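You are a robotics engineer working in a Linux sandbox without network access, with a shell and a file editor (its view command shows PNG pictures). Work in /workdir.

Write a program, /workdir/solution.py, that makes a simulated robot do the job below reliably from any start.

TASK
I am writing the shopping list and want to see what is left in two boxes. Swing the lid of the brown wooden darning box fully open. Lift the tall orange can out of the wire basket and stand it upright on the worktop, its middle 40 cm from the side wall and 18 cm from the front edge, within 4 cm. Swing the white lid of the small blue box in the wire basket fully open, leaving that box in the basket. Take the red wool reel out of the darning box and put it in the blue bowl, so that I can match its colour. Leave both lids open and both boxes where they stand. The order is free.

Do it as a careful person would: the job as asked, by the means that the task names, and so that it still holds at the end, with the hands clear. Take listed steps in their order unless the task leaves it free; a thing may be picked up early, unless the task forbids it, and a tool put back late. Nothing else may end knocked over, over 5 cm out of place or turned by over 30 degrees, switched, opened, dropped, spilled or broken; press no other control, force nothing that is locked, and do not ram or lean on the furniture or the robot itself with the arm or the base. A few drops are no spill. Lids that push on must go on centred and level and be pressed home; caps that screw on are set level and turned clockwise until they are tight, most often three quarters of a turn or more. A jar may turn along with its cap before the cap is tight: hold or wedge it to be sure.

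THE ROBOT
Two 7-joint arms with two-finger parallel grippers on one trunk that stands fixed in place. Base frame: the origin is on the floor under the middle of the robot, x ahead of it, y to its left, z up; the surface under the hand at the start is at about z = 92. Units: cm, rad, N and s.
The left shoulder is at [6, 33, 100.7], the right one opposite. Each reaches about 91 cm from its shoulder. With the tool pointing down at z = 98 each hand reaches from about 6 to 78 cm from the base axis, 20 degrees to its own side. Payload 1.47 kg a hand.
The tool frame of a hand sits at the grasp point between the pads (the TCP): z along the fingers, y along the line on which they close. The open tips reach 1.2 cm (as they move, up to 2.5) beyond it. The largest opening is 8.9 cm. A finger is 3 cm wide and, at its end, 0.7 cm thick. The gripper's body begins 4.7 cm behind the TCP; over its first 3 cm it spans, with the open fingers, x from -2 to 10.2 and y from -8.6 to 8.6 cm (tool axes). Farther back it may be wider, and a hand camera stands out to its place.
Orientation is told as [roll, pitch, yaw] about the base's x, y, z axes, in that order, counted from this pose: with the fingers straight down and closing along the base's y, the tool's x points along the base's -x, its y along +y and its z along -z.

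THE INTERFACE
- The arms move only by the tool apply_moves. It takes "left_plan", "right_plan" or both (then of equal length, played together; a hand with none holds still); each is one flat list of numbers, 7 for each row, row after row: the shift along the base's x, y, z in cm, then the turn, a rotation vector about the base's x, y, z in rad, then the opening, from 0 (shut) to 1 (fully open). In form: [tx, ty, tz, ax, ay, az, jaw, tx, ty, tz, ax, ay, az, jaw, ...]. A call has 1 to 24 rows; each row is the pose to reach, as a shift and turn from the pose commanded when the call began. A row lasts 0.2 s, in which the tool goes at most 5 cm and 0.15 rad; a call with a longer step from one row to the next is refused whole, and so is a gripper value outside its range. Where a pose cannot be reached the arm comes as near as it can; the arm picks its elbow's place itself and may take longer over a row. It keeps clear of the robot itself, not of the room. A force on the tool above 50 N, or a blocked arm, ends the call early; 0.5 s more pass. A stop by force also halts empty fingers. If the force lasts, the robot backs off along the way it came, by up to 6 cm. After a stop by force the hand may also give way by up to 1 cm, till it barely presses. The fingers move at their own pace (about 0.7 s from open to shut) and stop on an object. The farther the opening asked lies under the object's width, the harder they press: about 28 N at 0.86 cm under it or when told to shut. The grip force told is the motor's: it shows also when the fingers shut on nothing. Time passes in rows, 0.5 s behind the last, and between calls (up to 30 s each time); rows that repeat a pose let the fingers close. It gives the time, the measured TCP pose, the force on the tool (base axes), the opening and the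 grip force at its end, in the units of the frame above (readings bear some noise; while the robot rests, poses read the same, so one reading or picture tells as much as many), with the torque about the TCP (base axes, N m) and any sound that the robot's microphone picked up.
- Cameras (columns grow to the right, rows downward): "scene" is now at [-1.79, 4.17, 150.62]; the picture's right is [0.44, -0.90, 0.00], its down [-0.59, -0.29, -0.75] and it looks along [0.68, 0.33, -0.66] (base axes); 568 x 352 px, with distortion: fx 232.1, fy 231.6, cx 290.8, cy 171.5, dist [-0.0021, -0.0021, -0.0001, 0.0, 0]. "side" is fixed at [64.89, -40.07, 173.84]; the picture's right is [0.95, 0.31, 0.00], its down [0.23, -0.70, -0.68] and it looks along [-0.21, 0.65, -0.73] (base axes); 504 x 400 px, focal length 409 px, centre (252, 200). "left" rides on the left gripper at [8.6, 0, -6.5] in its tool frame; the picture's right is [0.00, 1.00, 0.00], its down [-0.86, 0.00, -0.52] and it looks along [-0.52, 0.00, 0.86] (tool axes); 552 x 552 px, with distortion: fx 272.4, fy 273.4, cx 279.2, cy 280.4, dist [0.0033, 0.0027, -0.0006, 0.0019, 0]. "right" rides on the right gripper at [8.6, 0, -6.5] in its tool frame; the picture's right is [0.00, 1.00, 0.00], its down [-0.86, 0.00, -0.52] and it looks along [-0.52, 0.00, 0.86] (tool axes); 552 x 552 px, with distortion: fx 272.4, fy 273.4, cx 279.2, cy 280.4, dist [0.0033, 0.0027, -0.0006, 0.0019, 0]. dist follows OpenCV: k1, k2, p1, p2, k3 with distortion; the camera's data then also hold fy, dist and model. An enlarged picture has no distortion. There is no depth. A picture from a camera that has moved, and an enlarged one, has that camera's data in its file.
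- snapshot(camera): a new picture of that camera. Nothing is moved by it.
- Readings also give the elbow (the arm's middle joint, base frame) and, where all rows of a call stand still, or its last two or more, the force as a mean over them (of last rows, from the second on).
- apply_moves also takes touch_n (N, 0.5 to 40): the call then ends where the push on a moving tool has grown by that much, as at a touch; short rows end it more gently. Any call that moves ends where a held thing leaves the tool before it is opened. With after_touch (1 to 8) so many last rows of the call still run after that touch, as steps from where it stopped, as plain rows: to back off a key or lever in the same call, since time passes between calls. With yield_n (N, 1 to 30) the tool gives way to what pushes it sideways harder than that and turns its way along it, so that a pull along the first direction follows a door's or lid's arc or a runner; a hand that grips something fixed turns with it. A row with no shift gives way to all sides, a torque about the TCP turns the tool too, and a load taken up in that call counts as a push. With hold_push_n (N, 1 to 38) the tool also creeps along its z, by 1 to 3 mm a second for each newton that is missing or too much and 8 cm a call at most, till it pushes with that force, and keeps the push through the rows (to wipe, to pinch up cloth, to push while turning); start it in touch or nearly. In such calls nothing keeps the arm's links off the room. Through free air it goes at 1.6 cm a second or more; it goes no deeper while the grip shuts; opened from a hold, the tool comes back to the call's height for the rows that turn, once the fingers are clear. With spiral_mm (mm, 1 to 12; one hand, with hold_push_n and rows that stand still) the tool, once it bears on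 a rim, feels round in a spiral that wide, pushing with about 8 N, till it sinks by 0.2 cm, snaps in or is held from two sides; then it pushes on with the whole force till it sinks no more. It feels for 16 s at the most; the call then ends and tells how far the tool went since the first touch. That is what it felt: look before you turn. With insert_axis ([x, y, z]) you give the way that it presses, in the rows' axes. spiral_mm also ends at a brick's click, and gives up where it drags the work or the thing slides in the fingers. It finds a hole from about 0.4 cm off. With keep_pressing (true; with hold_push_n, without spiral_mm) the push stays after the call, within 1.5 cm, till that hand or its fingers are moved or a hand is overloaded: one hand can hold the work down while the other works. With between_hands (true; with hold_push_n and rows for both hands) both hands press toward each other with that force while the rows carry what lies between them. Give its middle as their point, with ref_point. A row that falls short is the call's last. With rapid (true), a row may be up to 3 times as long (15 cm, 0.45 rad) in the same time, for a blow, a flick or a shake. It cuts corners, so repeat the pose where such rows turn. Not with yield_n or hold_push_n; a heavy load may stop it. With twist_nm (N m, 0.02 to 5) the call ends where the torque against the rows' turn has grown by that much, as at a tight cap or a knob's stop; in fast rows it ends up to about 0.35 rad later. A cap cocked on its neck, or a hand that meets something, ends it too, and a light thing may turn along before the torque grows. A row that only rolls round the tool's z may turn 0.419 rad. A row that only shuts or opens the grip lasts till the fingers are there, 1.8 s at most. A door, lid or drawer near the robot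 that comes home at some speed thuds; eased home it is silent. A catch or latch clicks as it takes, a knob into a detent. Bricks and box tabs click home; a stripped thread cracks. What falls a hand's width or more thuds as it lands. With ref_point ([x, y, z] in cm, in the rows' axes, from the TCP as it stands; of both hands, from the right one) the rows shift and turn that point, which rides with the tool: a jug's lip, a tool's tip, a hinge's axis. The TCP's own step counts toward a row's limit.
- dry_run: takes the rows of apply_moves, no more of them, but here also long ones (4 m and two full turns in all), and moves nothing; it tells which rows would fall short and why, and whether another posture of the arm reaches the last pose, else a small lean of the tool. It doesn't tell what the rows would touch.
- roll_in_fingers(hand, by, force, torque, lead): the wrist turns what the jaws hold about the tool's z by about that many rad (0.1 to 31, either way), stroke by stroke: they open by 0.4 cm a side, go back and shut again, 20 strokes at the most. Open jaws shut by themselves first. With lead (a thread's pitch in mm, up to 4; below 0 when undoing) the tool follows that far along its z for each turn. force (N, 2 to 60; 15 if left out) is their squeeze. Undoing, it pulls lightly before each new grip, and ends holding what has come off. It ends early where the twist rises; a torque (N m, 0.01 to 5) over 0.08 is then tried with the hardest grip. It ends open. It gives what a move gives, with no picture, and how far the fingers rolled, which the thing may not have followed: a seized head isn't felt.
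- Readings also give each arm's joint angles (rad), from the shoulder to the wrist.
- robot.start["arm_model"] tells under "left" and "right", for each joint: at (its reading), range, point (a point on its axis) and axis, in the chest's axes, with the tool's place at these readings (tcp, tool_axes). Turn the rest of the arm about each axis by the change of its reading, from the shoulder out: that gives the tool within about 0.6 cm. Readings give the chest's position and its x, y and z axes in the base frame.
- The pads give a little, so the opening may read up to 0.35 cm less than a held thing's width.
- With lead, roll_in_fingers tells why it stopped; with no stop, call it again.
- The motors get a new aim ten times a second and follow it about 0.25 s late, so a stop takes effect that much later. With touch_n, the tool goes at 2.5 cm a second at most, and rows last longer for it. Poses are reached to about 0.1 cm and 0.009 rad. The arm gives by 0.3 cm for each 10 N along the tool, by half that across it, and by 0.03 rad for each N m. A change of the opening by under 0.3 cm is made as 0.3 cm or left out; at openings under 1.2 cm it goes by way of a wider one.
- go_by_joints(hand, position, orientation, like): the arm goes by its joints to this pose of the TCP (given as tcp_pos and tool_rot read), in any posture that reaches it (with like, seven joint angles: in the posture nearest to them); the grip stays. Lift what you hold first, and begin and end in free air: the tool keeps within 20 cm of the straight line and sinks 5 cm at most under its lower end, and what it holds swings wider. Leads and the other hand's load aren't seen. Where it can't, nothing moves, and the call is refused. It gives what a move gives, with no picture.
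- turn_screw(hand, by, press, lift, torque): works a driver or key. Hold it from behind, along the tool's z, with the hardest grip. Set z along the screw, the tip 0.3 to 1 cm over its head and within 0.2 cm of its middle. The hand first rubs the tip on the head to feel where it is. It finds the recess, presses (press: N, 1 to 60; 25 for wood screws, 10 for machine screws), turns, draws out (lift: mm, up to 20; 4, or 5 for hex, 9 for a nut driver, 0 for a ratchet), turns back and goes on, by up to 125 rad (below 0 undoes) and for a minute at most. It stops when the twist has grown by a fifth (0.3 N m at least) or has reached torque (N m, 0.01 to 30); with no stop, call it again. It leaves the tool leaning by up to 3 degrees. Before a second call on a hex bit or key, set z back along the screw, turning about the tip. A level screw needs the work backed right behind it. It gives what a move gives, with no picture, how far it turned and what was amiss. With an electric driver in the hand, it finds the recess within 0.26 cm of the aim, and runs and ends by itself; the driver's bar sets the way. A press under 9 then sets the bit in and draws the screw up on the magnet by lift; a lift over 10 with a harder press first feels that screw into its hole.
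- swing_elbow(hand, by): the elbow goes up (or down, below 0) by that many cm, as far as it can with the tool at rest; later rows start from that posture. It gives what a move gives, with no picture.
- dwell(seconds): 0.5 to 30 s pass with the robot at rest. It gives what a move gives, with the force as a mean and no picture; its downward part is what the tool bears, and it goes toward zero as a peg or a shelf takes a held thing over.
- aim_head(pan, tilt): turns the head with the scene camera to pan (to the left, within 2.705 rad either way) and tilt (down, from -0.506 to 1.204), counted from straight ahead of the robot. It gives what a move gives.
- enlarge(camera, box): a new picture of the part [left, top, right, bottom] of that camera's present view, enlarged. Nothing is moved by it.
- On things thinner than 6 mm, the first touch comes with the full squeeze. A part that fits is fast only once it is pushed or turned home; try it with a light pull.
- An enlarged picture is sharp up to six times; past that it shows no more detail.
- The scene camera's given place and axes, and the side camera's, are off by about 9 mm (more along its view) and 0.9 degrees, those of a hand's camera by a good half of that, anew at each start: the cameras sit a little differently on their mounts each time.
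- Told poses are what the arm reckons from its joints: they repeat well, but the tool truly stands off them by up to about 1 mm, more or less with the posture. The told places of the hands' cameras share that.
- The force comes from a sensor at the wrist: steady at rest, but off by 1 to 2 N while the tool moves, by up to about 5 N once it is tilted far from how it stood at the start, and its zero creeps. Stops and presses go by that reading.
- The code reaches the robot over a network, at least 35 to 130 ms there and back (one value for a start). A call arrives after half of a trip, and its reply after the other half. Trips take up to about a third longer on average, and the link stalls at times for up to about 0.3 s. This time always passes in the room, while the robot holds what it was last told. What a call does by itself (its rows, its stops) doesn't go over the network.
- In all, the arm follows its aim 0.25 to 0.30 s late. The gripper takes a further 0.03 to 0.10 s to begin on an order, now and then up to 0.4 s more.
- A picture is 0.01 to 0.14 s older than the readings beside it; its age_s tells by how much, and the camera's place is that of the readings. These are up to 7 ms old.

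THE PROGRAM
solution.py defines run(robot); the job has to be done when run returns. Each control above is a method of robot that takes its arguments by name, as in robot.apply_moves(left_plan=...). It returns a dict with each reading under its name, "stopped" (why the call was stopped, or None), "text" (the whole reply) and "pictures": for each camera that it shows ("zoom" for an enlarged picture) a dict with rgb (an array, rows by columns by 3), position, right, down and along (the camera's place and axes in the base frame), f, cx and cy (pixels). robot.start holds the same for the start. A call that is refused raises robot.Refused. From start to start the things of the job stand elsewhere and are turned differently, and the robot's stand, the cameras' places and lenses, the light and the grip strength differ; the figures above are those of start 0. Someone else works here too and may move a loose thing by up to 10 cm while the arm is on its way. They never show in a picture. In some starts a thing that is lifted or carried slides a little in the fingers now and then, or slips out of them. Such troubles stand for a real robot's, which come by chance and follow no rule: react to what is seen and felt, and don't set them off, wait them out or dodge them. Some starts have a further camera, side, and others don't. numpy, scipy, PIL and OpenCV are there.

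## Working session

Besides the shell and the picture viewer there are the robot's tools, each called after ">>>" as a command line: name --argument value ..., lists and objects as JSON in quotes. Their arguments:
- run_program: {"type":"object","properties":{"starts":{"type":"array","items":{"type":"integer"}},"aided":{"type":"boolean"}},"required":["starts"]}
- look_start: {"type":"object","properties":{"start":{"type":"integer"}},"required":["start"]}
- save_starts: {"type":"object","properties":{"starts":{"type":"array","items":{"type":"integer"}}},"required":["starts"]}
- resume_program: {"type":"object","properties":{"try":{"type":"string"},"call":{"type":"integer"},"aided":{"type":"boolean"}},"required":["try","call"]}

Start 0 reads:
time_s: 0.0
left_tcp_pos: [28.73, 26.59, 125.81]
left_tool_rot: [0.0, 0.0, 0.0]
left_ft_force: [0.0, 0.0, 0.0]
left_ft_torque: [0.0, 0.0, 0.0]
left_opening: 8.88
left_grasp_force: 0.1
left_joint angles: [1.213, -0.679, -0.4, 1.653, -0.29, 2.11, -2.398]
left_elbow: [2.8, 47.39, 126.5]
right_tcp_pos: [31.82, 3.7, 125.82]
right_tool_rot: [0.0, 0.0, 0.0]
right_ft_force: [0.0, 0.0, 0.0]
right_ft_torque: [0.0, 0.0, 0.0]
right_opening: 8.88
right_grasp_force: 0.0
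right_joint angles: [0.956, 0.152, 0.0, 0.979, 0.0, 2.011, -2.183]
right_elbow: [11.48, -25.11, 128.9]
chest position: [0.0, -0.0, 100.7]
chest axes: [[1.0, 0.0, 0.0], [0.0, 1.0, 0.0], [0.0, 0.0, 1.0]]
head pan, tilt: [0.459, 0.717]
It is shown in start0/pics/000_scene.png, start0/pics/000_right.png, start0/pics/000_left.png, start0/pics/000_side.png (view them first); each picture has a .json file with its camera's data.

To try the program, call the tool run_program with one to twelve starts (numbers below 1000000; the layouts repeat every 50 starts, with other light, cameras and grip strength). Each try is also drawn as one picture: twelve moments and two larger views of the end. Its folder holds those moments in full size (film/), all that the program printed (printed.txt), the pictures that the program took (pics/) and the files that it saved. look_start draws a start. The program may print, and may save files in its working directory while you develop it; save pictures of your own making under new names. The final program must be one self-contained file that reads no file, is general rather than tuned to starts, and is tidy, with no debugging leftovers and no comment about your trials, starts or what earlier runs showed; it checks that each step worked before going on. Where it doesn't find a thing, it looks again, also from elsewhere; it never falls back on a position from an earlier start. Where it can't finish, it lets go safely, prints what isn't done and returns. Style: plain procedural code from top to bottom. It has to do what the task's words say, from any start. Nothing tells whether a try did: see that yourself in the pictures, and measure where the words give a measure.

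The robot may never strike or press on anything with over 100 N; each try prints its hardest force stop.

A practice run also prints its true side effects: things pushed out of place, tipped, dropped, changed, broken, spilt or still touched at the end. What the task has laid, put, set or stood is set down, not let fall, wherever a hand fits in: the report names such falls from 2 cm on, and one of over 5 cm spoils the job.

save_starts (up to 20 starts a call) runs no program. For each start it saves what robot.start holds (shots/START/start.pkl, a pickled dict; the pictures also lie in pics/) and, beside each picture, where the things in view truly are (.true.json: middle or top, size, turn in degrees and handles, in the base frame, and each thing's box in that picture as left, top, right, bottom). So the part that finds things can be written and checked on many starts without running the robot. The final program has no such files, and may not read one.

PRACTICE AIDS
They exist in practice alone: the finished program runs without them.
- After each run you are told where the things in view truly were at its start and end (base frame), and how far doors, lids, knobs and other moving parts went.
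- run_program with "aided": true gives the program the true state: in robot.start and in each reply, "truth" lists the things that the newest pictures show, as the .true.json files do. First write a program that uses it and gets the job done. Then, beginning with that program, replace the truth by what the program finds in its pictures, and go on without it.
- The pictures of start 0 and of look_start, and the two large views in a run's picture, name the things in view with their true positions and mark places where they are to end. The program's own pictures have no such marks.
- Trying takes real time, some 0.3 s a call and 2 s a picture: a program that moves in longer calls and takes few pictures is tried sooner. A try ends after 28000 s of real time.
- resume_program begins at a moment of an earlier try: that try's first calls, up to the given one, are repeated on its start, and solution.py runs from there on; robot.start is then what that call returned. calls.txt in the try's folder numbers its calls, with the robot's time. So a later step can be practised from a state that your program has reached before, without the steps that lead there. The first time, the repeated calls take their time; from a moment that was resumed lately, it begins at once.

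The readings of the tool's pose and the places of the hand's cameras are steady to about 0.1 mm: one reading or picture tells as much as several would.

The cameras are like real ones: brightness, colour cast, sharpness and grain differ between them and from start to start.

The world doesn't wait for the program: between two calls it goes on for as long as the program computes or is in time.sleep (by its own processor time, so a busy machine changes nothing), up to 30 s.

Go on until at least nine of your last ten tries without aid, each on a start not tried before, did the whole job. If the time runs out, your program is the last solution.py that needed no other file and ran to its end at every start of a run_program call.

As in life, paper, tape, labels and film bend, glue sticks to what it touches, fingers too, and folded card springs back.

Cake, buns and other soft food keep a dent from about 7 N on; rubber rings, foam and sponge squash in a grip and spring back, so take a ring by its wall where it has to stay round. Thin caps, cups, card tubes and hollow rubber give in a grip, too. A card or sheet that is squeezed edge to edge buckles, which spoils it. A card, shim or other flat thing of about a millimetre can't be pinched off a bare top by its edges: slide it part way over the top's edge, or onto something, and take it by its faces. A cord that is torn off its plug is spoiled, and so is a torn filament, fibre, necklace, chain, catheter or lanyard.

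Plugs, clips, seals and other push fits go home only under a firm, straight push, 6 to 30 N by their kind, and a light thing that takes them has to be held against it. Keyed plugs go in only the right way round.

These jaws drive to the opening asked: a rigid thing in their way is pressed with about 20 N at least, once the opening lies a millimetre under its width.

```bash
cd /workdir; ls -laR . | head -50; cat start0/pics/*.json; nproc; python3 -c "import cv2, numpy, scipy; print(cv2.__version__, numpy.__version__, scipy.__version__)"; python3 --version; pip list 2>/dev/null
```

```text
.:
total 16
drwxr-xr-x  4 agent agent 4096 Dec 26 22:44 .
drwxr-xr-x 22 root  root  4096 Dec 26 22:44 ..
drwxr-xr-x  2 agent agent 4096 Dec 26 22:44 pics
drwxr-xr-x  3 agent agent 4096 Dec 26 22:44 start0

./pics:
total 8
drwxr-xr-x 2 agent agent 4096 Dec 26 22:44 .
drwxr-xr-x 4 agent agent 4096 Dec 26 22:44 ..

./start0:
total 12
drwxr-xr-x 3 agent agent 4096 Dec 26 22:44 .
drwxr-xr-x 4 agent agent 4096 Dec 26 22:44 ..
drwxr-xr-x 2 agent agent 4096 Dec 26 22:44 pics

./start0/pics:
total 1352
drwxr-xr-x 2 agent agent   4096 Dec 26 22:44 .
drwxr-xr-x 3 agent agent   4096 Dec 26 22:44 ..
-rw-r--r-- 1 agent agent    270 Jan  1  1970 000_left.json
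-rw-r--r-- 1 agent agent 380323 Jan  1  1970 000_left.png
-rw-r--r-- 1 agent agent    270 Jan  1  1970 000_right.json
-rw-r--r-- 1 agent agent 345428 Jan  1  1970 000_right.png
-rw-r--r-- 1 agent agent    271 Jan  1  1970 000_scene.json
-rw-r--r-- 1 agent agent 306337 Jan  1  1970 000_scene.png
-rw-r--r-- 1 agent agent    195 Jan  1  1970 000_side.json
-rw-r--r-- 1 agent agent 320032 Jan  1  1970 000_side.png
{"position": [20.12, 26.65, 132.24], "right": [-0.0004, 1.0, 0.001], "down": [0.8555, -0.0001, 0.5179], "along": [0.5179, 0.001, -0.8555], "f": 272.4, "cx": 279.2, "cy": 280.4, "fy": 273.4, "dist": [0.0033, 0.0027, -0.0006, 0.0019, 0], "model": "radial", "age_s": 0.039}{"position": [23.21, 3.69, 132.27], "right": [-0.0001, 1.0, 0.001], "down": [0.8557, -0.0004, 0.5174], "along": [0.5174, 0.0009, -0.8557], "f": 272.4, "cx": 279.2, "cy": 280.4, "fy": 273.4, "dist": [0.0033, 0.0027, -0.0006, 0.0019, 0], "model": "radial", "age_s": 0.028}{"position": [-1.79, 4.17, 150.62], "right": [0.4437, -0.8962, 0.0], "down": [-0.5895, -0.2919, -0.7532], "along": [0.675, 0.3342, -0.6578], "f": 232.1, "cx": 290.8, "cy": 171.5, "fy": 231.6, "dist": [-0.0021, -0.0021, -0.0001, 0.0, 0], "model": "radial", "age_s": 0.033}{"position": [64.89, -40.07, 173.84], "right": [0.9507, 0.3101, 0.0], "down": [0.2273, -0.6968, -0.6803], "along": [-0.2109, 0.6468, -0.7329], "f": 409.2, "cx": 252.0, "cy": 200.0, "age_s": 0.09}2
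4.12.0 2.3.5 1.16.1
Python 3.13.15
```

View /workdir/start0/pics/000_scene.png

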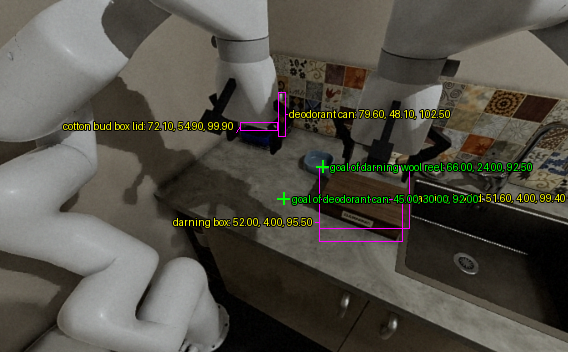

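View /workdir/start0/pics/000_side.png

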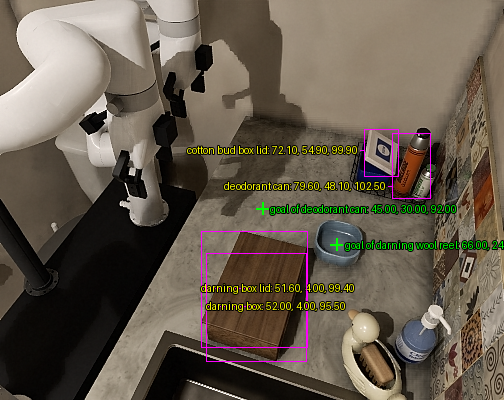

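View /workdir/start0/pics/000_left.png

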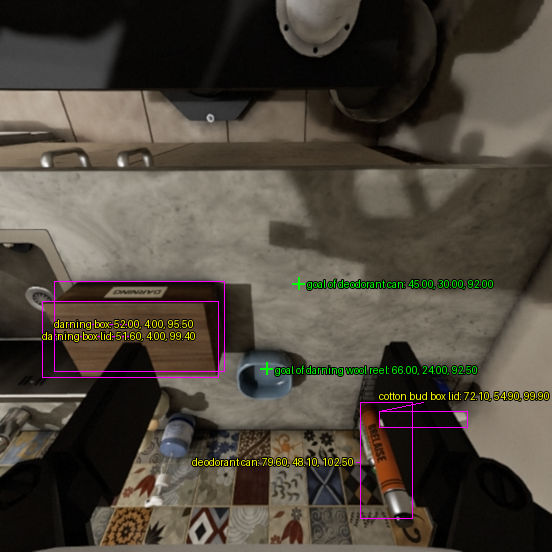

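View /workdir/start0/pics/000_right.png

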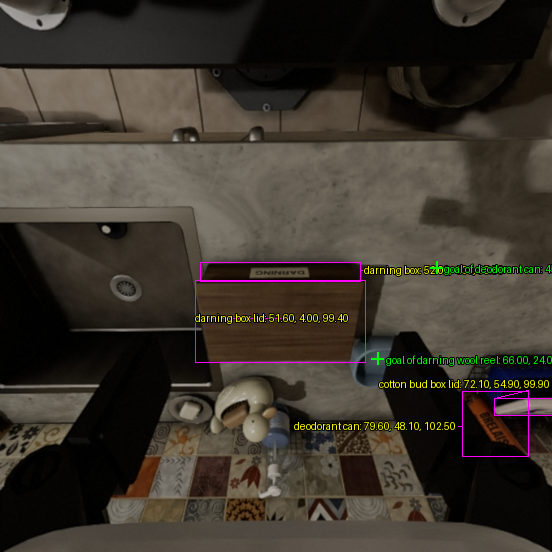

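>>> save_starts --starts '[0,1,2,3,4,5,6,7,8,9,10,11,12,13,14,15,16,17,18,19]'

```text
shots/0: start.pkl, pics/000_scene.true.json, pics/000_right.true.json, pics/000_left.true.json, pics/000_side.true.json
shots/1: start.pkl, pics/000_scene.true.json, pics/000_right.true.json, pics/000_left.true.json, pics/000_side.true.json
shots/2: start.pkl, pics/000_scene.true.json, pics/000_right.true.json, pics/000_left.true.json, pics/000_side.true.json
shots/3: start.pkl, pics/000_scene.true.json, pics/000_right.true.json, pics/000_left.true.json, pics/000_side.true.json
shots/4: start.pkl, pics/000_scene.true.json, pics/000_right.true.json, pics/000_left.true.json, pics/000_side.true.json
shots/5: start.pkl, pics/000_scene.true.json, pics/000_right.true.json, pics/000_left.true.json, pics/000_side.true.json
shots/6: start.pkl, pics/000_scene.true.json, pics/000_right.true.json, pics/000_left.true.json, pics/000_side.true.json
shots/7: start.pkl, pics/000_scene.true.json, pics/000_right.true.json, pics/000_left.true.json, pics/000_side.true.json
shots/8: start.pkl, pics/000_scene.true.json, pics/000_right.true.json, pics/000_left.true.json, pics/000_side.true.json
shots/9: start.pkl, pics/000_scene.true.json, pics/000_right.true.json, pics/000_left.true.json, pics/000_side.true.json
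shots/10: start.pkl, pics/000_scene.true.json, pics/000_right.true.json, pics/000_left.true.json, pics/000_side.true.json
shots/11: start.pkl, pics/000_scene.true.json, pics/000_right.true.json, pics/000_left.true.json, pics/000_side.true.json
shots/12: start.pkl, pics/000_scene.true.json, pics/000_right.true.json, pics/000_left.true.json, pics/000_side.true.json
shots/13: start.pkl, pics/000_scene.true.json, pics/000_right.true.json, pics/000_left.true.json, pics/000_side.true.json
shots/14: start.pkl, pics/000_scene.true.json, pics/000_right.true.json, pics/000_left.true.json, pics/000_side.true.json
shots/15: start.pkl, pics/000_scene.true.json, pics/000_right.true.json, pics/000_left.true.json, pics/000_side.true.json
shots/16: start.pkl, pics/000_scene.true.json, pics/000_right.true.json, pics/000_left.true.json, pics/000_side.true.json
shots/17: start.pkl, pics/000_scene.true.json, pics/000_right.true.json, pics/000_left.true.json, pics/000_side.true.json
shots/18: start.pkl, pics/000_scene.true.json, pics/000_right.true.json, pics/000_left.true.json, pics/000_side.true.json
shots/19: start.pkl, pics/000_scene.true.json, pics/000_right.true.json, pics/000_left.true.json, pics/000_side.true.json
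```

>>> save_starts --starts '[20,21,22,23,24,25,26,27,28,29,30,31,32,33,34,35,36,37,38,39]'

```text
shots/20: start.pkl, pics/000_scene.true.json, pics/000_right.true.json, pics/000_left.true.json, pics/000_side.true.json
shots/21: start.pkl, pics/000_scene.true.json, pics/000_right.true.json, pics/000_left.true.json, pics/000_side.true.json
shots/22: start.pkl, pics/000_scene.true.json, pics/000_right.true.json, pics/000_left.true.json, pics/000_side.true.json
shots/23: start.pkl, pics/000_scene.true.json, pics/000_right.true.json, pics/000_left.true.json, pics/000_side.true.json
shots/24: start.pkl, pics/000_scene.true.json, pics/000_right.true.json, pics/000_left.true.json, pics/000_side.true.json
shots/25: start.pkl, pics/000_scene.true.json, pics/000_right.true.json, pics/000_left.true.json, pics/000_side.true.json
shots/26: start.pkl, pics/000_scene.true.json, pics/000_right.true.json, pics/000_left.true.json, pics/000_side.true.json
shots/27: start.pkl, pics/000_scene.true.json, pics/000_right.true.json, pics/000_left.true.json, pics/000_side.true.json
shots/28: start.pkl, pics/000_scene.true.json, pics/000_right.true.json, pics/000_left.true.json, pics/000_side.true.json
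shots/29: start.pkl, pics/000_scene.true.json, pics/000_right.true.json, pics/000_left.true.json, pics/000_side.true.json
shots/30: start.pkl, pics/000_scene.true.json, pics/000_right.true.json, pics/000_left.true.json, pics/000_side.true.json
shots/31: start.pkl, pics/000_scene.true.json, pics/000_right.true.json, pics/000_left.true.json, pics/000_side.true.json
shots/32: start.pkl, pics/000_scene.true.json, pics/000_right.true.json, pics/000_left.true.json, pics/000_side.true.json
shots/33: start.pkl, pics/000_scene.true.json, pics/000_right.true.json, pics/000_left.true.json, pics/000_side.true.json
shots/34: start.pkl, pics/000_scene.true.json, pics/000_right.true.json, pics/000_left.true.json, pics/000_side.true.json
shots/35: start.pkl, pics/000_scene.true.json, pics/000_right.true.json, pics/000_left.true.json, pics/000_side.true.json
shots/36: start.pkl, pics/000_scene.true.json, pics/000_right.true.json, pics/000_left.true.json, pics/000_side.true.json
shots/37: start.pkl, pics/000_scene.true.json, pics/000_right.true.json, pics/000_left.true.json, pics/000_side.true.json
shots/38: start.pkl, pics/000_scene.true.json, pics/000_right.true.json, pics/000_left.true.json, pics/000_side.true.json
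shots/39: start.pkl, pics/000_scene.true.json, pics/000_right.true.json, pics/000_left.true.json, pics/000_side.true.json
```

```bash
cd /workdir; ls -R shots/0; for f in shots/0/pics/*.true.json; do echo $f; cat $f; echo; done; python3 -c "
import pickle
d=pickle.load(open('shots/0/start.pkl','rb'))
for k,v in d.items():
    if k=='pictures':
        for c,p in v.items(): print(c,{a:(b if a!='rgb' else b.shape) for a,b in p.items()})
    else: print(k,':',v)
"
```

```text
shots/0:
pics
start.pkl

shots/0/pics:
000_left.json
000_left.png
000_left.true.json
000_right.json
000_right.png
000_right.true.json
000_scene.json
000_scene.png
000_scene.true.json
000_side.json
000_side.png
000_side.true.json
shots/0/pics/000_left.true.json
{"time_s": 0.0, "things": [{"name": "darning box lid", "centre": [51.6, 4.0, 99.4], "handles": [[43.9, 4.0, 99.4]], "moves": "turns", "axis": [0.0, 1.0, 0.0], "pivot": [59.5, 4.0, 99.2], "now": -0.0, "shut_open": [0.0, 105.0], "box": [42, 301, 218, 377]}, {"name": "deodorant can", "centre": [79.6, 48.1, 102.5], "size": [4.5, 4.5, 20.3], "yaw": -40.0, "tilt": 0, "foot_top_z": [92.4, 112.7], "box": [360, 402, 412, 518]}, {"name": "corner worktop", "top": [50.0, 20.0, 92.0], "size": [50.0, 40.0], "yaw": -90.0}, {"name": "cotton bud box lid", "centre": [72.1, 54.9, 99.9], "handles": [[67.7, 54.8, 101.8]], "moves": "turns", "axis": [-0.02, 1.0, 0.0], "pivot": [76.1, 55.0, 97.4], "now": 24.3, "shut_open": [0.0, 110.0], "box": [379, 411, 467, 427]}, {"name": "wool bowl", "top": [66.0, 24.0, 92.5], "size": [9.6, 9.6], "yaw": -90.0}, {"name": "darning box", "centre": [52.0, 4.0, 95.5], "size": [24.0, 15.0, 7.0], "yaw": -90.0, "tilt": 0, "foot_top_z": [92.0, 99.0], "box": [54, 281, 224, 371]}]}
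shots/0/pics/000_right.true.json
{"time_s": 0.0, "things": [{"name": "darning box lid", "centre": [51.6, 4.0, 99.4], "handles": [[43.9, 4.0, 99.4]], "moves": "turns", "axis": [0.0, 1.0, 0.0], "pivot": [59.5, 4.0, 99.2], "now": -0.0, "shut_open": [0.0, 105.0], "box": [195, 280, 365, 362]}, {"name": "deodorant can", "centre": [79.6, 48.1, 102.5], "size": [4.5, 4.5, 20.3], "yaw": -40.0, "tilt": 0, "foot_top_z": [92.4, 112.7], "box": [462, 391, 528, 456]}, {"name": "corner worktop", "top": [50.0, 20.0, 92.0], "size": [50.0, 40.0], "yaw": -90.0}, {"name": "cotton bud box lid", "centre": [72.1, 54.9, 99.9], "handles": [[67.7, 54.8, 101.8]], "moves": "turns", "axis": [-0.02, 1.0, 0.0], "pivot": [76.1, 55.0, 97.4], "now": 24.3, "shut_open": [0.0, 110.0], "box": [494, 398, 562, 415]}, {"name": "wool bowl", "top": [66.0, 24.0, 92.5], "size": [9.6, 9.6], "yaw": -90.0}, {"name": "darning box", "centre": [52.0, 4.0, 95.5], "size": [24.0, 15.0, 7.0], "yaw": -90.0, "tilt": 0, "foot_top_z": [92.0, 99.0], "box": [200, 262, 360, 281]}]}
shots/0/pics/000_scene.true.json
{"time_s": 0.0, "things": [{"name": "darning box lid", "centre": [51.6, 4.0, 99.4], "handles": [[43.9, 4.0, 99.4]], "moves": "turns", "axis": [0.0, 1.0, 0.0], "pivot": [59.5, 4.0, 99.2], "now": -0.0, "shut_open": [0.0, 105.0], "box": [319, 167, 409, 228]}, {"name": "deodorant can", "centre": [79.6, 48.1, 102.5], "size": [4.5, 4.5, 20.3], "yaw": -40.0, "tilt": 0, "foot_top_z": [92.4, 112.7], "box": [278, 92, 285, 136]}, {"name": "corner worktop", "top": [50.0, 20.0, 92.0], "size": [50.0, 40.0], "yaw": -90.0}, {"name": "cotton bud box lid", "centre": [72.1, 54.9, 99.9], "handles": [[67.7, 54.8, 101.8]], "moves": "turns", "axis": [-0.02, 1.0, 0.0], "pivot": [76.1, 55.0, 97.4], "now": 24.3, "shut_open": [0.0, 110.0], "box": [240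, 122, 277, 130]}, {"name": "wool bowl", "top": [66.0, 24.0, 92.5], "size": [9.6, 9.6], "yaw": -90.0}, {"name": "darning box", "centre": [52.0, 4.0, 95.5], "size": [24.0, 15.0, 7.0], "yaw": -90.0, "tilt": 0, "foot_top_z": [92.0, 99.0], "box": [319, 199, 402, 241]}]}
shots/0/pics/000_side.true.json
{"time_s": 0.0, "things": [{"name": "darning box lid", "centre": [51.6, 4.0, 99.4], "handles": [[43.9, 4.0, 99.4]], "moves": "turns", "axis": [0.0, 1.0, 0.0], "pivot": [59.5, 4.0, 99.2], "now": -0.0, "shut_open": [0.0, 105.0], "box": [201, 231, 307, 347]}, {"name": "deodorant can", "centre": [79.6, 48.1, 102.5], "size": [4.5, 4.5, 20.3], "yaw": -40.0, "tilt": 0, "foot_top_z": [92.4, 112.7], "box": [392, 133, 430, 198]}, {"name": "corner worktop", "top": [50.0, 20.0, 92.0], "size": [50.0, 40.0], "yaw": -90.0}, {"name": "cotton bud box lid", "centre": [72.1, 54.9, 99.9], "handles": [[67.7, 54.8, 101.8]], "moves": "turns", "axis": [-0.02, 1.0, 0.0], "pivot": [76.1, 55.0, 97.4], "now": 24.3, "shut_open": [0.0, 110.0], "box": [364, 129, 398, 176]}, {"name": "wool bowl", "top": [66.0, 24.0, 92.5], "size": [9.6, 9.6], "yaw": -90.0}, {"name": "darning box", "centre": [52.0, 4.0, 95.5], "size": [24.0, 15.0, 7.0], "yaw": -90.0, "tilt": 0, "foot_top_z": [92.0, 99.0], "box": [206, 253, 306, 361]}]}
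stopped : None
text : time_s: 0.0
left_tcp_pos: [28.73, 26.59, 125.81]
left_tool_rot: [0.0, 0.0, 0.0]
left_ft_force: [0.0, 0.0, 0.0]
left_ft_torque: [0.0, 0.0, 0.0]
left_opening: 8.88
left_grasp_force: 0.1
left_joint angles: [1.213, -0.679, -0.4, 1.653, -0.29, 2.11, -2.398]
left_elbow: [2.8, 47.39, 126.5]
right_tcp_pos: [31.82, 3.7, 125.82]
right_tool_rot: [0.0, 0.0, 0.0]
right_ft_force: [0.0, 0.0, 0.0]
right_ft_torque: [0.0, 0.0, 0.0]
right_opening: 8.88
right_grasp_force: 0.0
right_joint angles: [0.956, 0.152, 0.0, 0.979, 0.0, 2.011, -2.183]
right_elbow: [11.48, -25.11, 128.9]
chest position: [0.0, -0.0, 100.7]
chest axes: [[1.0, 0.0, 0.0], [0.0, 1.0, 0.0], [0.0, 0.0, 1.0]]
head pan, tilt: [0.459, 0.717]
time_s : 0.0
left_tcp_pos : [28.73, 26.59, 125.81]
left_tool_rot : [0.0, 0.0, 0.0]
left_ft_force : [0.0, 0.0, 0.0]
left_ft_torque : [0.0, 0.0, 0.0]
left_opening : 8.88
left_grasp_force : 0.1
left_joint angles : [1.213, -0.679, -0.4, 1.653, -0.29, 2.11, -2.398]
left_elbow : [2.8, 47.39, 126.5]
right_tcp_pos : [31.82, 3.7, 125.82]
right_tool_rot : [0.0, 0.0, 0.0]
right_ft_force : [0.0, 0.0, 0.0]
right_ft_torque : [0.0, 0.0, 0.0]
right_opening : 8.88
right_grasp_force : 0.0
right_joint angles : [0.956, 0.152, 0.0, 0.979, 0.0, 2.011, -2.183]
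right_elbow : [11.48, -25.11, 128.9]
chest position : [0.0, -0.0, 100.7]
chest axes : [[1.0, 0.0, 0.0], [0.0, 1.0, 0.0], [0.0, 0.0, 1.0]]
head pan, tilt : [0.459, 0.717]
scene {'position': array([ -1.79,   4.17, 150.62]), 'right': array([ 0.4437, -0.8962,  0.    ]), 'down': array([-0.5895, -0.2919, -0.7532]), 'along': array([ 0.675 ,  0.3342, -0.6578]), 'f': 232.1, 'cx': 290.8, 'cy': 171.5, 'fy': 231.6, 'dist': array([-0.0021, -0.0021, -0.0001,  0.    ,  0.    ]), 'model': 'radial', 'age_s': 0.033, 'rgb': (352, 568, 3)}
right {'position': array([ 23.21,   3.69, 132.27]), 'right': array([-1.e-04,  1.e+00,  1.e-03]), 'down': array([ 8.557e-01, -4.000e-04,  5.174e-01]), 'along': array([ 0.5174,  0.0009, -0.8557]), 'f': 272.4, 'cx': 279.2, 'cy': 280.4, 'fy': 273.4, 'dist': array([ 0.0033,  0.0027, -0.0006,  0.0019,  0.    ]), 'model': 'radial', 'age_s': 0.028, 'rgb': (552, 552, 3)}
left {'position': array([ 20.12,  26.65, 132.24]), 'right': array([-4.e-04,  1.e+00,  1.e-03]), 'down': array([ 8.555e-01, -1.000e-04,  5.179e-01]), 'along': array([ 0.5179,  0.001 , -0.8555]), 'f': 272.4, 'cx': 279.2, 'cy': 280.4, 'fy': 273.4, 'dist': array([ 0.0033,  0.0027, -0.0006,  0.0019,  0.    ]), 'model': 'radial', 'age_s': 0.039, 'rgb': (552, 552, 3)}
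side {'position': array([ 64.89, -40.07, 173.84]), 'right': array([0.9507, 0.3101, 0.    ]), 'down': array([ 0.2273, -0.6968, -0.6803]), 'along': array([-0.2109,  0.6468, -0.7329]), 'f': 409.2, 'cx': 252.0, 'cy': 200.0, 'age_s': 0.09, 'rgb': (400, 504, 3)}
arm_model : {'left': {'at': [1.21248, -0.67841, -0.40038, 1.65213, -0.28972, 2.1094, -2.39861], 'range': [[-3.05433, 3.05433], [-2.02458, 2.05949], [-3.05433, 3.05433], [-0.05236, 3.15905], [-3.05433, 3.05433], [-1.65806, 3.10669], [-3.05433, 3.05433]], 'point': [[6.0, 33.0, 0.0], [6.0, 33.0, 0.0], [-0.45, 50.22, 22.81], [2.79, 47.41, 25.85], [23.13, 31.73, 49.79], [23.13, 31.73, 49.79], [28.74, 26.59, 40.09]], 'axis': [[0.0, 0.0, -1.0], [0.9365, 0.3507, 0.0], [0.2201, -0.5877, -0.7786], [0.756, 0.6072, -0.2446], [-0.6323, 0.5807, -0.5128], [0.6761, 0.7368, 0.0006], [-0.0003, -0.0006, 1.0]], 'slides': [False, False, False, False, False, False, False], 'tcp': [28.74, 26.6, 25.11], 'tool_axes': [[-1.0, -0.0004, -0.0003], [-0.0004, 1.0, 0.0006], [0.0003, 0.0006, -1.0]]}, 'right': {'at': [0.95731, 0.15184, 0.00052, 0.97861, 0.00052, 2.01114, -2.18376], 'range': [[-3.05433, 3.05433], [-2.02458, 2.05949], [-3.05433, 3.05433], [-0.05236, 3.15905], [-3.05433, 3.05433], [-1.65806, 3.10669], [-3.05433, 3.05433]], 'point': [[6.0, -33.0, 0.0], [6.0, -33.0, 0.0], [8.55, -29.38, 28.96], [11.54, -25.13, 28.17], [27.46, -2.5, 49.78], [27.46, -2.5, 49.78], [31.83, 3.73, 40.08]], 'axis': [[0.0, 0.0, 1.0], [-0.8176, 0.5758, 0.0], [0.087, 0.1236, 0.9885], [-0.818, 0.5753, 0.0001], [0.5204, 0.7399, 0.4264], [-0.8181, 0.5751, 0.0006], [-0.0004, 0.0004, -1.0]], 'slides': [False, False, False, False, False, False, False], 'tcp': [31.82, 3.73, 25.1], 'tool_axes': [[-1.0, -0.0003, 0.0004], [-0.0003, 1.0, 0.0004], [-0.0004, 0.0004, -1.0]]}}
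```

>>> save_starts --starts '[40,41,42,43,44,45,46,47,48,49]'

```text
shots/40: start.pkl, pics/000_scene.true.json, pics/000_right.true.json, pics/000_left.true.json, pics/000_side.true.json
shots/41: start.pkl, pics/000_scene.true.json, pics/000_right.true.json, pics/000_left.true.json, pics/000_side.true.json
shots/42: start.pkl, pics/000_scene.true.json, pics/000_right.true.json, pics/000_left.true.json, pics/000_side.true.json
shots/43: start.pkl, pics/000_scene.true.json, pics/000_right.true.json, pics/000_left.true.json, pics/000_side.true.json
shots/44: start.pkl, pics/000_scene.true.json, pics/000_right.true.json, pics/000_left.true.json, pics/000_side.true.json
shots/45: start.pkl, pics/000_scene.true.json, pics/000_right.true.json, pics/000_left.true.json, pics/000_side.true.json
shots/46: start.pkl, pics/000_scene.true.json, pics/000_right.true.json, pics/000_left.true.json, pics/000_side.true.json
shots/47: start.pkl, pics/000_scene.true.json, pics/000_right.true.json, pics/000_left.true.json, pics/000_side.true.json
shots/48: start.pkl, pics/000_scene.true.json, pics/000_right.true.json, pics/000_left.true.json, pics/000_side.true.json
shots/49: start.pkl, pics/000_scene.true.json, pics/000_right.true.json, pics/000_left.true.json, pics/000_side.true.json
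```

```bash
cd /workdir; mkdir -p dev; cat > dev/summ.py <<'E'
import json,glob,pickle,sys
for s in range(50):
    try: d=pickle.load(open(f'shots/{s}/start.pkl','rb'))
    except: continue
    T={}
    for f in glob.glob(f'shots/{s}/pics/*.true.json'):
        for t in json.load(open(f))['things']: T[t['name']]=t
    def g(n,*ks):
        return ' '.join(str(T[n].get(k)) for k in ks) if n in T else '-'
    print(s, 'side' if 'side' in d['pictures'] else '    ', 'L',d['left_tcp_pos'],'R',d['right_tcp_pos'], d['head pan, tilt'], d['chest position'])
    print('   box',g('darning box','centre','size','yaw'),'| lid',g('darning box lid','pivot','axis','now','handles','shut_open'))
    print('   can',g('deodorant can','centre','size','tilt'),'| cb',g('cotton bud box lid','pivot','axis','now','handles','shut_open'))
    print('   top',g('corner worktop','top','size','yaw'),'| bowl',g('wool bowl','top','size','yaw'), set(T)-{'darning box','darning box lid','deodorant can','cotton bud box lid','corner worktop','wool bowl'})
E
python3 dev/summ.py | head -120
```

```text
0 side L [28.73, 26.59, 125.81] R [31.82, 3.7, 125.82] [0.459, 0.717] [0.0, -0.0, 100.7]
   box [52.0, 4.0, 95.5] [24.0, 15.0, 7.0] -90.0 | lid [59.5, 4.0, 99.2] [0.0, 1.0, 0.0] -0.0 [[43.9, 4.0, 99.4]] [0.0, 105.0]
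   can [79.6, 48.1, 102.5] [4.5, 4.5, 20.3] 0 | cb [76.1, 55.0, 97.4] [-0.02, 1.0, 0.0] 24.3 [[67.7, 54.8, 101.8]] [0.0, 110.0]
   top [50.0, 20.0, 92.0] [50.0, 40.0] -90.0 | bowl [66.0, 24.0, 92.5] [9.6, 9.6] -90.0 set()
1 side L [33.79, 37.66, 125.8] R [31.93, 3.44, 125.77] [0.393, 0.681] [-0.01, 0.01, 100.7]
   box [48.9, 13.0, 95.5] [24.0, 15.0, 7.0] -90.0 | lid [56.4, 13.0, 99.2] [0.0, 1.0, 0.0] -0.0 [[40.8, 13.0, 99.4]] [0.0, 105.0]
   can [76.5, 57.1, 102.5] [4.5, 4.5, 20.3] 0 | cb [73.0, 64.0, 97.4] [-0.02, 1.0, 0.0] 24.3 [[64.6, 63.8, 101.8]] [0.0, 110.0]
   top [55.0, 25.0, 92.0] [50.0, 40.0] -90.0 | bowl None [11.0, 11.0, 4.0] -90.0 set()
2 side L [31.52, 40.69, 129.86] R [31.47, 5.83, 125.81] [0.267, 0.89] [-0.0, -0.0, 100.69]
   box [36.5, 3.0, 95.5] [24.0, 15.0, 7.0] -90.0 | lid [44.0, 3.0, 99.2] [0.0, 1.0, 0.0] -0.0 [[28.4, 3.0, 99.4]] [0.0, 105.0]
   can [64.1, 47.1, 102.5] [4.5, 4.5, 20.3] 0 | cb [60.6, 54.0, 97.4] [-0.02, 1.0, 0.0] 24.3 [[52.2, 53.8, 101.8]] [0.0, 110.0]
   top [45.0, 15.0, 92.0] [50.0, 40.0] -90.0 | bowl None [11.0, 11.0, 4.0] -90.0 {'deodorant can button'}
3 side L [29.72, 25.52, 125.81] R [32.02, -0.31, 125.82] [0.45, 0.794] [-0.01, 0.01, 100.68]
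   box [52.0, 0.5, 95.5] [24.0, 15.0, 7.0] -90.0 | lid [59.5, 0.5, 99.2] [0.0, 1.0, 0.0] -0.0 [[43.9, 0.5, 99.4]] [0.0, 105.0]
   can [79.6, 44.6, 102.5] [4.5, 4.5, 20.3] 0 | cb [76.1, 51.5, 97.4] [-0.02, 1.0, 0.0] 24.3 [[67.7, 51.3, 101.8]] [0.0, 110.0]
   top [50.0, 20.0, 92.0] [50.0, 40.0] -90.0 | bowl [66.0, 20.5, 92.5] [9.6, 9.6] -90.0 set()
4 side L [27.47, 27.97, 129.4] R [31.87, -2.83, 125.82] [0.545, 0.801] [-0.0, -0.0, 100.7]
   box [52.0, 0.1, 95.5] [24.0, 15.0, 7.0] -90.0 | lid [59.5, 0.1, 99.2] [0.0, 1.0, 0.0] -0.0 [[43.9, 0.1, 99.4]] [0.0, 105.0]
   can [79.6, 44.2, 102.5] [4.5, 4.5, 20.3] 0 | cb [76.1, 51.1, 97.4] [-0.02, 1.0, 0.0] 24.3 [[67.7, 50.9, 101.8]] [0.0, 110.0]
   top [50.0, 20.0, 92.0] [50.0, 40.0] -90.0 | bowl [66.0, 20.1, 92.5] [9.6, 9.6] -90.0 set()
5 side L [26.4, 38.05, 129.39] R [32.03, 0.41, 125.78] [0.29, 0.724] [-0.01, 0.0, 100.7]
   box [52.0, 8.6, 95.5] [24.0, 15.0, 7.0] -90.0 | lid [59.5, 8.6, 99.2] [0.0, 1.0, 0.0] -0.0 [[43.9, 8.6, 99.4]] [0.0, 105.0]
   can [79.6, 52.7, 102.5] [4.5, 4.5, 20.3] 0 | cb [76.1, 59.6, 97.4] [-0.02, 1.0, 0.0] 24.3 [[67.7, 59.4, 101.8]] [0.0, 110.0]
   top [50.0, 25.0, 92.0] [50.0, 40.0] -90.0 | bowl [66.0, 28.6, 92.5] [9.6, 9.6] -90.0 set()
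6 side L [30.05, 25.13, 125.8] R [31.62, -4.82, 125.83] [0.161, 0.803] [0.0, -0.01, 100.7]
   box [52.0, -2.0, 95.5] [24.0, 15.0, 7.0] -90.0 | lid [59.5, -2.0, 99.2] [0.0, 1.0, 0.0] -0.0 [[43.9, -2.0, 99.4]] [0.0, 105.0]
   can [79.6, 42.1, 102.5] [4.5, 4.5, 20.3] 0 | cb [76.1, 49.0, 97.4] [-0.02, 1.0, 0.0] 24.3 [[67.7, 48.8, 101.8]] [0.0, 110.0]
   top [50.0, 20.0, 92.0] [50.0, 40.0] -90.0 | bowl [66.0, 18.0, 92.5] [9.6, 9.6] -90.0 set()
7 side L [33.06, 51.13, 125.77] R [32.02, 1.38, 125.83] [0.543, 0.843] [0.0, -0.01, 100.71]
   box [51.9, 13.0, 95.5] [24.0, 15.0, 7.0] -90.0 | lid [59.4, 13.0, 99.2] [0.0, 1.0, 0.0] -0.0 [[43.8, 13.0, 99.4]] [0.0, 105.0]
   can [79.5, 57.1, 102.5] [4.5, 4.5, 20.3] 0 | cb [76.0, 64.0, 97.4] [-0.02, 1.0, 0.0] 24.3 [[67.6, 63.8, 101.8]] [0.0, 110.0]
   top [55.0, 25.0, 92.0] [50.0, 40.0] -90.0 | bowl [65.9, 33.0, 92.5] [9.6, 9.6] -90.0 set()
8 side L [29.97, 40.45, 129.15] R [31.87, 3.51, 125.82] [0.211, 0.878] [0.01, 0.01, 100.7]
   box [37.4, 3.0, 95.5] [24.0, 15.0, 7.0] -90.0 | lid [44.9, 3.0, 99.2] [0.0, 1.0, 0.0] -0.0 [[29.3, 3.0, 99.4]] [0.0, 105.0]
   can [65.0, 47.1, 102.5] [4.5, 4.5, 20.3] 0 | cb [61.5, 54.0, 97.4] [-0.02, 1.0, 0.0] 24.3 [[53.1, 53.8, 101.8]] [0.0, 110.0]
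   top [45.0, 15.0, 92.0] [50.0, 40.0] -90.0 | bowl None [11.0, 11.0, 4.0] -90.0 {'deodorant can button'}
9 side L [22.63, 22.66, 132.28] R [45.94, -5.44, 125.81] [0.105, 0.848] [-0.0, -0.0, 100.68]
   box [57.0, 0.8, 95.5] [24.0, 15.0, 7.0] -90.0 | lid [64.5, 0.8, 99.2] [0.0, 1.0, 0.0] -0.0 [[48.9, 0.8, 99.4]] [0.0, 105.0]
   can [84.6, 44.9, 102.5] [4.5, 4.5, 20.3] 0 | cb [81.1, 51.8, 97.4] [-0.02, 1.0, 0.0] 24.3 [[72.7, 51.6, 101.8]] [0.0, 110.0]
   top [55.0, 20.0, 92.0] [50.0, 40.0] -90.0 | bowl [71.0, 20.8, 92.5] [9.6, 9.6] -90.0 set()
10 side L [28.06, 27.25, 128.51] R [31.99, 1.47, 125.84] [0.173, 0.658] [-0.01, -0.01, 100.7]
   box [57.0, 7.0, 95.5] [24.0, 15.0, 7.0] -90.0 | lid [64.5, 7.0, 99.2] [0.0, 1.0, 0.0] -0.0 [[48.9, 7.0, 99.4]] [0.0, 105.0]
   can [84.6, 51.1, 102.5] [4.5, 4.5, 20.3] 0 | cb [81.1, 58.0, 97.4] [-0.02, 1.0, 0.0] 24.3 [[72.7, 57.8, 101.8]] [0.0, 110.0]
   top [55.0, 25.0, 92.0] [50.0, 40.0] -90.0 | bowl [71.0, 27.0, 92.5] [9.6, 9.6] -90.0 set()
11 side L [19.29, 25.57, 134.54] R [32.04, 1.86, 125.82] [0.269, 0.738] [-0.0, -0.02, 100.71]
   box [52.0, 10.3, 95.5] [24.0, 15.0, 7.0] -90.0 | lid [59.5, 10.3, 99.2] [0.0, 1.0, 0.0] -0.0 [[43.9, 10.3, 99.4]] [0.0, 105.0]
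   can [79.6, 54.4, 102.5] [4.5, 4.5, 20.3] 0 | cb [76.1, 61.3, 97.4] [-0.02, 1.0, 0.0] 24.3 [[67.7, 61.1, 101.8]] [0.0, 110.0]
   top - | bowl [66.0, 30.3, 92.5] [9.6, 9.6] -90.0 set()
12 side L [37.1, 47.7, 125.84] R [31.78, 3.4, 125.82] [0.426, 0.752] [-0.01, -0.01, 100.71]
   box [52.0, 3.2, 95.5] [24.0, 15.0, 7.0] -90.0 | lid [59.5, 3.2, 99.2] [0.0, 1.0, 0.0] -0.0 [[43.9, 3.2, 99.4]] [0.0, 105.0]
   can [79.6, 47.3, 102.5] [4.5, 4.5, 20.3] 0 | cb [76.1, 54.2, 97.4] [-0.02, 1.0, 0.0] 24.3 [[67.7, 54.0, 101.8]] [0.0, 110.0]
   top [50.0, 25.0, 92.0] [50.0, 40.0] -90.0 | bowl [66.0, 23.2, 92.5] [9.6, 9.6] -90.0 {'deodorant can button'}
13 side L [21.76, 32.48, 131.36] R [31.8, 3.89, 125.86] [0.667, 0.794] [0.0, 0.01, 100.71]
   box [47.0, 9.4, 95.5] [24.0, 15.0, 7.0] -90.0 | lid [54.5, 9.4, 99.2] [0.0, 1.0, 0.0] -0.0 [[38.9, 9.4, 99.4]] [0.0, 105.0]
   can [74.6, 53.5, 102.5] [4.5, 4.5, 20.3] 0 | cb [71.1, 60.4, 97.4] [-0.02, 1.0, 0.0] 24.3 [[62.7, 60.2, 101.8]] [0.0, 110.0]
   top [45.0, 25.0, 92.0] [50.0, 40.0] -90.0 | bowl [61.0, 29.4, 92.5] [9.6, 9.6] -90.0 set()
14 side L [33.87, 37.58, 125.87] R [32.05, 0.42, 125.8] [0.452, 0.822] [0.02, 0.0, 100.71]
   box [57.0, 6.2, 95.5] [24.0, 15.0, 7.0] -90.0 | lid [64.5, 6.2, 99.2] [0.0, 1.0, 0.0] -0.0 [[48.9, 6.2, 99.4]] [0.0, 105.0]
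   can [84.6, 50.3, 102.5] [4.5, 4.5, 20.3] 0 | cb [81.1, 57.2, 97.4] [-0.02, 1.0, 0.0] 24.3 [[72.7, 57.0, 101.8]] [0.0, 110.0]
   top [55.0, 25.0, 92.0] [50.0, 40.0] -90.0 | bowl [71.0, 26.2, 92.5] [9.6, 9.6] -90.0 set()
15 side L [27.69, 37.09, 129.86] R [32.02, 0.87, 125.78] [0.421, 0.841] [0.0, -0.0, 100.69]
   box [41.1, 3.0, 95.5] [24.0, 15.0, 7.0] -90.0 | lid [48.6, 3.0, 99.2] [0.0, 1.0, 0.0] -0.0 [[33.0, 3.0, 99.4]] [0.0, 105.0]
   can [68.7, 47.1, 102.5] [4.5, 4.5, 20.3] 0 | cb [65.2, 54.0, 97.4] [-0.02, 1.0, 0.0] 24.3 [[56.8, 53.8, 101.8]] [0.0, 110.0]
   top [45.0, 15.0, 92.0] [50.0, 40.0] -90.0 | bowl [55.1, 23.0, 92.5] [9.6, 9.6] -90.0 set()
16 side L [32.06, 39.09, 125.8] R [32.04, -0.72, 125.85] [0.353, 0.738] [-0.01, 0.0, 100.71]
   box [50.4, 8.0, 95.5] [24.0, 15.0, 7.0] -90.0 | lid [57.9, 8.0, 99.2] [0.0, 1.0, 0.0] -0.0 [[42.3, 8.0, 99.4]] [0.0, 105.0]
   can [78.0, 52.1, 102.5] [4.5, 4.5, 20.3] 0 | cb [74.5, 59.0, 97.4] [-0.02, 1.0, 0.0] 24.3 [[66.1, 58.8, 101.8]] [0.0, 110.0]
   top [55.0, 20.0, 92.0] [50.0, 40.0] -90.0 | bowl [64.4, 28.0, 92.5] [9.6, 9.6] -90.0 set()
17 side L [25.3, 29.88, 128.41] R [32.03, 0.95, 125.73] [0.068, 0.719] [-0.0, -0.01, 100.69]
   box [47.0, -0.5, 95.5] [24.0, 15.0, 7.0] -90.0 | lid [54.5, -0.5, 99.2] [0.0, 1.0, 0.0] -0.0 [[38.9, -0.5, 99.4]] [0.0, 105.0]
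   can [74.6, 43.6, 102.5] [4.5, 4.5, 20.3] 0 | cb [71.1, 50.5, 97.4] [-0.02, 1.0, 0.0] 24.3 [[62.7, 50.3, 101.8]] [0.0, 110.0]
   top [45.0, 15.0, 92.0] [50.0, 40.0] -90.0 | bowl [61.0, 19.5, 92.5] [9.6, 9.6] -90.0 set()
18 side L [23.45, 21.89, 133.97] R [31.97, 2.19, 125.8] [0.01, 0.876] [-0.0, 0.0, 100.69]
   box [57.0, 3.8, 95.5] [24.0, 15.0, 7.0] -90.0 | lid [64.5, 3.8, 99.2] [0.0, 1.0, 0.0] -0.0 [[48.9, 3.8, 99.4]] [0.0, 105.0]
   can [84.6, 47.9, 102.5] [4.5, 4.5, 20.3] 0 | cb [81.1, 54.8, 97.4] [-0.02, 1.0, 0.0] 24.3 [[72.7, 54.6, 101.8]] [0.0, 110.0]
   top [55.0, 20.0, 92.0] [50.0, 40.0] -90.0 | bowl [71.0, 23.8, 92.5] [9.6, 9.6] -90.0 set()
19 side L [27.01, 28.38, 128.57] R [31.39, 6.06, 125.86] [0.468, 0.75] [-0.01, 0.01, 100.7]
   box [43.0, 13.0, 95.5] [24.0, 15.0, 7.0] -90.0 | lid [50.5, 13.0, 99.2] [0.0, 1.0, 0.0] -0.0 [[34.9, 13.0, 99.4]] [0.0, 105.0]
   can [70.6, 57.1, 102.5] [4.5, 4.5, 20.3] 0 | cb [67.1, 64.0, 97.4] [-0.02, 1.0, 0.0] 24.3 [[58.7, 63.8, 101.8]] [0.0, 110.0]
   top [45.0, 25.0, 92.0] [50.0, 40.0] -90.0 | bowl [57.0, 33.0, 92.5] [9.6, 9.6] -90.0 set()
20 side L [27.11, 28.19, 130.14] R [32.03, 0.08, 125.82] [0.169, 0.787] [0.01, 0.02, 100.7]
   box [36.3, 3.0, 95.5] [24.0, 15.0, 7.0] -90.0 | lid [43.8, 3.0, 99.2] [0.0, 1.0, 0.0] -0.0 [[28.2, 3.0, 99.4]] [0.0, 105.0]
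   can [63.9, 47.1, 102.5] [4.5, 4.5, 20.3] 0 | cb [60.4, 54.0, 97.4] [-0.02, 1.0, 0.0] 24.3 [[52.0, 53.8, 101.8]] [0.0, 110.0]
   top [45.0, 15.0, 92.0] [50.0, 40.0] -90.0 | bowl None [11.0, 11.0, 4.0] -90.0 {'deodorant can button'}
21 side L [19.6, 25.37, 132.05] R [32.03, 0.02, 125.82] [0.316, 0.764] [-0.0, 0.01, 100.7]
   box [46.6, 8.0, 95.5] [24.0, 15.0, 7.0] -90.0 | lid [54.1, 8.0, 99.2] [0.0, 1.0, 0.0] -0.0 [[38.5, 8.0, 99.4]] [0.0, 105.0]
   can [74.2, 52.1, 102.5] [4.5, 4.5, 20.3] 0 | cb [70.7, 59.0, 97.4] [-0.02, 1.0, 0.0] 24.3 [[62.3, 58.8, 101.8]] [0.0, 110.0]
   top [55.0, 20.0, 92.0] [50.0, 40.0] -90.0 | bowl [60.6, 28.0, 92.5] [9.6, 9.6] -90.0 set()
22 side L [29.16, 40.71, 128.86] R [32.02, 0.64, 125.79] [0.3, 0.77] [-0.01, 0.01, 100.71]
   box [45.9, 8.0, 95.5] [24.0, 15.0, 7.0] -90.0 | lid [53.4, 8.0, 99.2] [0.0, 1.0, 0.0] -0.0 [[37.8, 8.0, 99.4]] [0.0, 105.0]
   can [73.5, 52.1, 102.5] [4.5, 4.5, 20.3] 0 | cb [70.0, 59.0, 97.4] [-0.02, 1.0, 0.0] 24.3 [[61.6, 58.8, 101.8]] [0.0, 110.0]
   top [50.0, 20.0, 92.0] [50.0, 40.0] -90.0 | bowl [59.9, 28.0, 92.5] [9.6, 9.6] -90.0 set()
23 side L [31.11, 41.86, 125.81] R [32.04, 0.83, 125.78] [0.222, 0.702] [-0.02, 0.01, 100.69]
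   box [46.4, 8.0, 95.5] [24.0, 15.0, 7.0] -90.0 | lid [53.9, 8.0, 99.2] [0.0, 1.0, 0.0] -0.0 [[38.3, 8.0, 99.4]] [0.0, 105.0]
   can [74.0, 52.1, 102.5] [4.5, 4.5, 20.3] 0 | cb [70.5, 59.0, 97.4] [-0.02, 1.0, 0.0] 24.3 [[62.1, 58.8, 101.8]] [0.0, 110.0]
   top [55.0, 20.0, 92.0] [50.0, 40.0] -90.0 | bowl [60.4, 28.0, 92.5] [9.6, 9.6] -90.0 set()
24 side L [29.57, 25.77, 125.88] R [31.99, -1.58, 125.81] [0.29, 0.794] [-0.01, -0.0, 100.7]
   box [57.0, 1.1, 95.5] [24.0, 15.0, 7.0] -90.0 | lid [64.5, 1.1, 99.2] [0.0, 1.0, 0.0] -0.0 [[48.9, 1.1, 99.4]] [0.0, 105.0]
   can [84.6, 45.2, 102.5] [4.5, 4.5, 20.3] 0 | cb [81.1, 52.1, 97.4] [-0.02, 1.0, 0.0] 24.3 [[72.7, 51.9, 101.8]] [0.0, 110.0]
   top [55.0, 20.0, 92.0] [50.0, 40.0] -90.0 | bowl [71.0, 21.1, 92.5] [9.6, 9.6] -90.0 set()
25 side L [29.53, 40.41, 129.83] R [31.79, 3.89, 125.83] [0.405, 0.817] [-0.01, -0.01, 100.71]
   box [43.1, 3.0, 95.5] [24.0, 15.0, 7.0] -90.0 | lid [50.6, 3.0, 99.2] [0.0, 1.0, 0.0] -0.0 [[35.0, 3.0, 99.4]] [0.0, 105.0]
   can [70.7, 47.1, 102.5] [4.5, 4.5, 20.3] 0 | cb [67.2, 54.0, 97.4] [-0.02, 1.0, 0.0] 24.3 [[58.8, 53.8, 101.8]] [0.0, 110.0]
   top [45.0, 15.0, 92.0] [50.0, 40.0] -90.0 | bowl [57.1, 23.0, 92.5] [9.6, 9.6] -90.0 {'deodorant can button'}
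26 side L [23.07, 31.65, 131.88] R [31.87, 3.36, 125.79] [0.117, 0.923] [-0.01, -0.01, 100.7]
   box [38.1, 8.0, 95.5] [24.0, 15.0, 7.0] -90.0 | lid [45.6, 8.0, 99.2] [0.0, 1.0, 0.0] -0.0 [[30.0, 8.0, 99.4]] [0.0, 105.0]
   can [65.7, 52.1, 102.5] [4.5, 4.5, 20.3] 0 | cb [62.2, 59.0, 97.4] [-0.02, 1.0, 0.0] 24.3 [[53.8, 58.8, 101.8]] [0.0, 110.0]
   top [45.0, 20.0, 92.0] [50.0, 40.0] -90.0 | bowl [52.1, 28.0, 92.5] [9.6, 9.6] -90.0 set()
27 side L [25.08, 30.06, 128.83] R [31.88, 2.86, 125.84] [0.536, 0.733] [0.01, -0.02, 100.71]
   box [52.0, 6.7, 95.5] [24.0, 15.0, 7.0] -90.0 | lid [59.5, 6.7, 99.2] [0.0, 1.0, 0.0] -0.0 [[43.9, 6.7, 99.4]] [0.0, 105.0]
   can [79.6, 50.8, 102.5] [4.5, 4.5, 20.3] 0 | cb [76.1, 57.7, 97.4] [-0.02, 1.0, 0.0] 24.3 [[67.7, 57.5, 101.8]] [0.0, 110.0]
   top [50.0, 25.0, 92.0] [50.0, 40.0] -90.0 | bowl [66.0, 26.7, 92.5] [9.6, 9.6] -90.0 set()
28 side L [23.98, 21.25, 129.2] R [46.09, -4.04, 125.74] [0.19, 0.689] [0.0, -0.01, 100.71]
   box [57.0, 3.3, 95.5] [24.0, 15.0, 7.0] -90.0 | lid [64.5, 3.3, 99.2] [0.0, 1.0, 0.0] -0.0 [[48.9, 3.3, 99.4]] [0.0, 105.0]
   can [84.6, 47.4, 102.5] [4.5, 4.5, 20.3] 0 | cb [81.1, 54.3, 97.4] [-0.02, 1.0, 0.0] 24.3 [[72.7, 54.1, 101.8]] [0.0, 110.0]
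   top [55.0, 20.0, 92.0] [50.0, 40.0] -90.0 | bowl [71.0, 23.3, 92.5] [9.6, 9.6] -90.0 set()
29 side L [32.15, 49.78, 125.76] R [32.03, 1.43, 125.79] [0.208, 0.906] [0.01, -0.01, 100.71]
   box [47.9, 13.0, 95.5] [24.0, 15.0, 7.0] -90.0 | lid [55.4, 13.0, 99.2] [0.0, 1.0, 0.0] -0.0 [[39.8, 13.0, 99.4]] [0.0, 105.0]
   can [75.5, 57.1, 102.5] [4.5, 4.5, 20.3] 0 | cb [72.0, 64.0, 97.4] [-0.02, 1.0, 0.0] 24.3 [[63.6, 63.8, 101.8]] [0.0, 110.0]
   top [50.0, 25.0, 92.0] [50.0, 40.0] -90.0 | bowl [61.9, 33.0, 92.5] [9.6, 9.6] -90.0 set()
```

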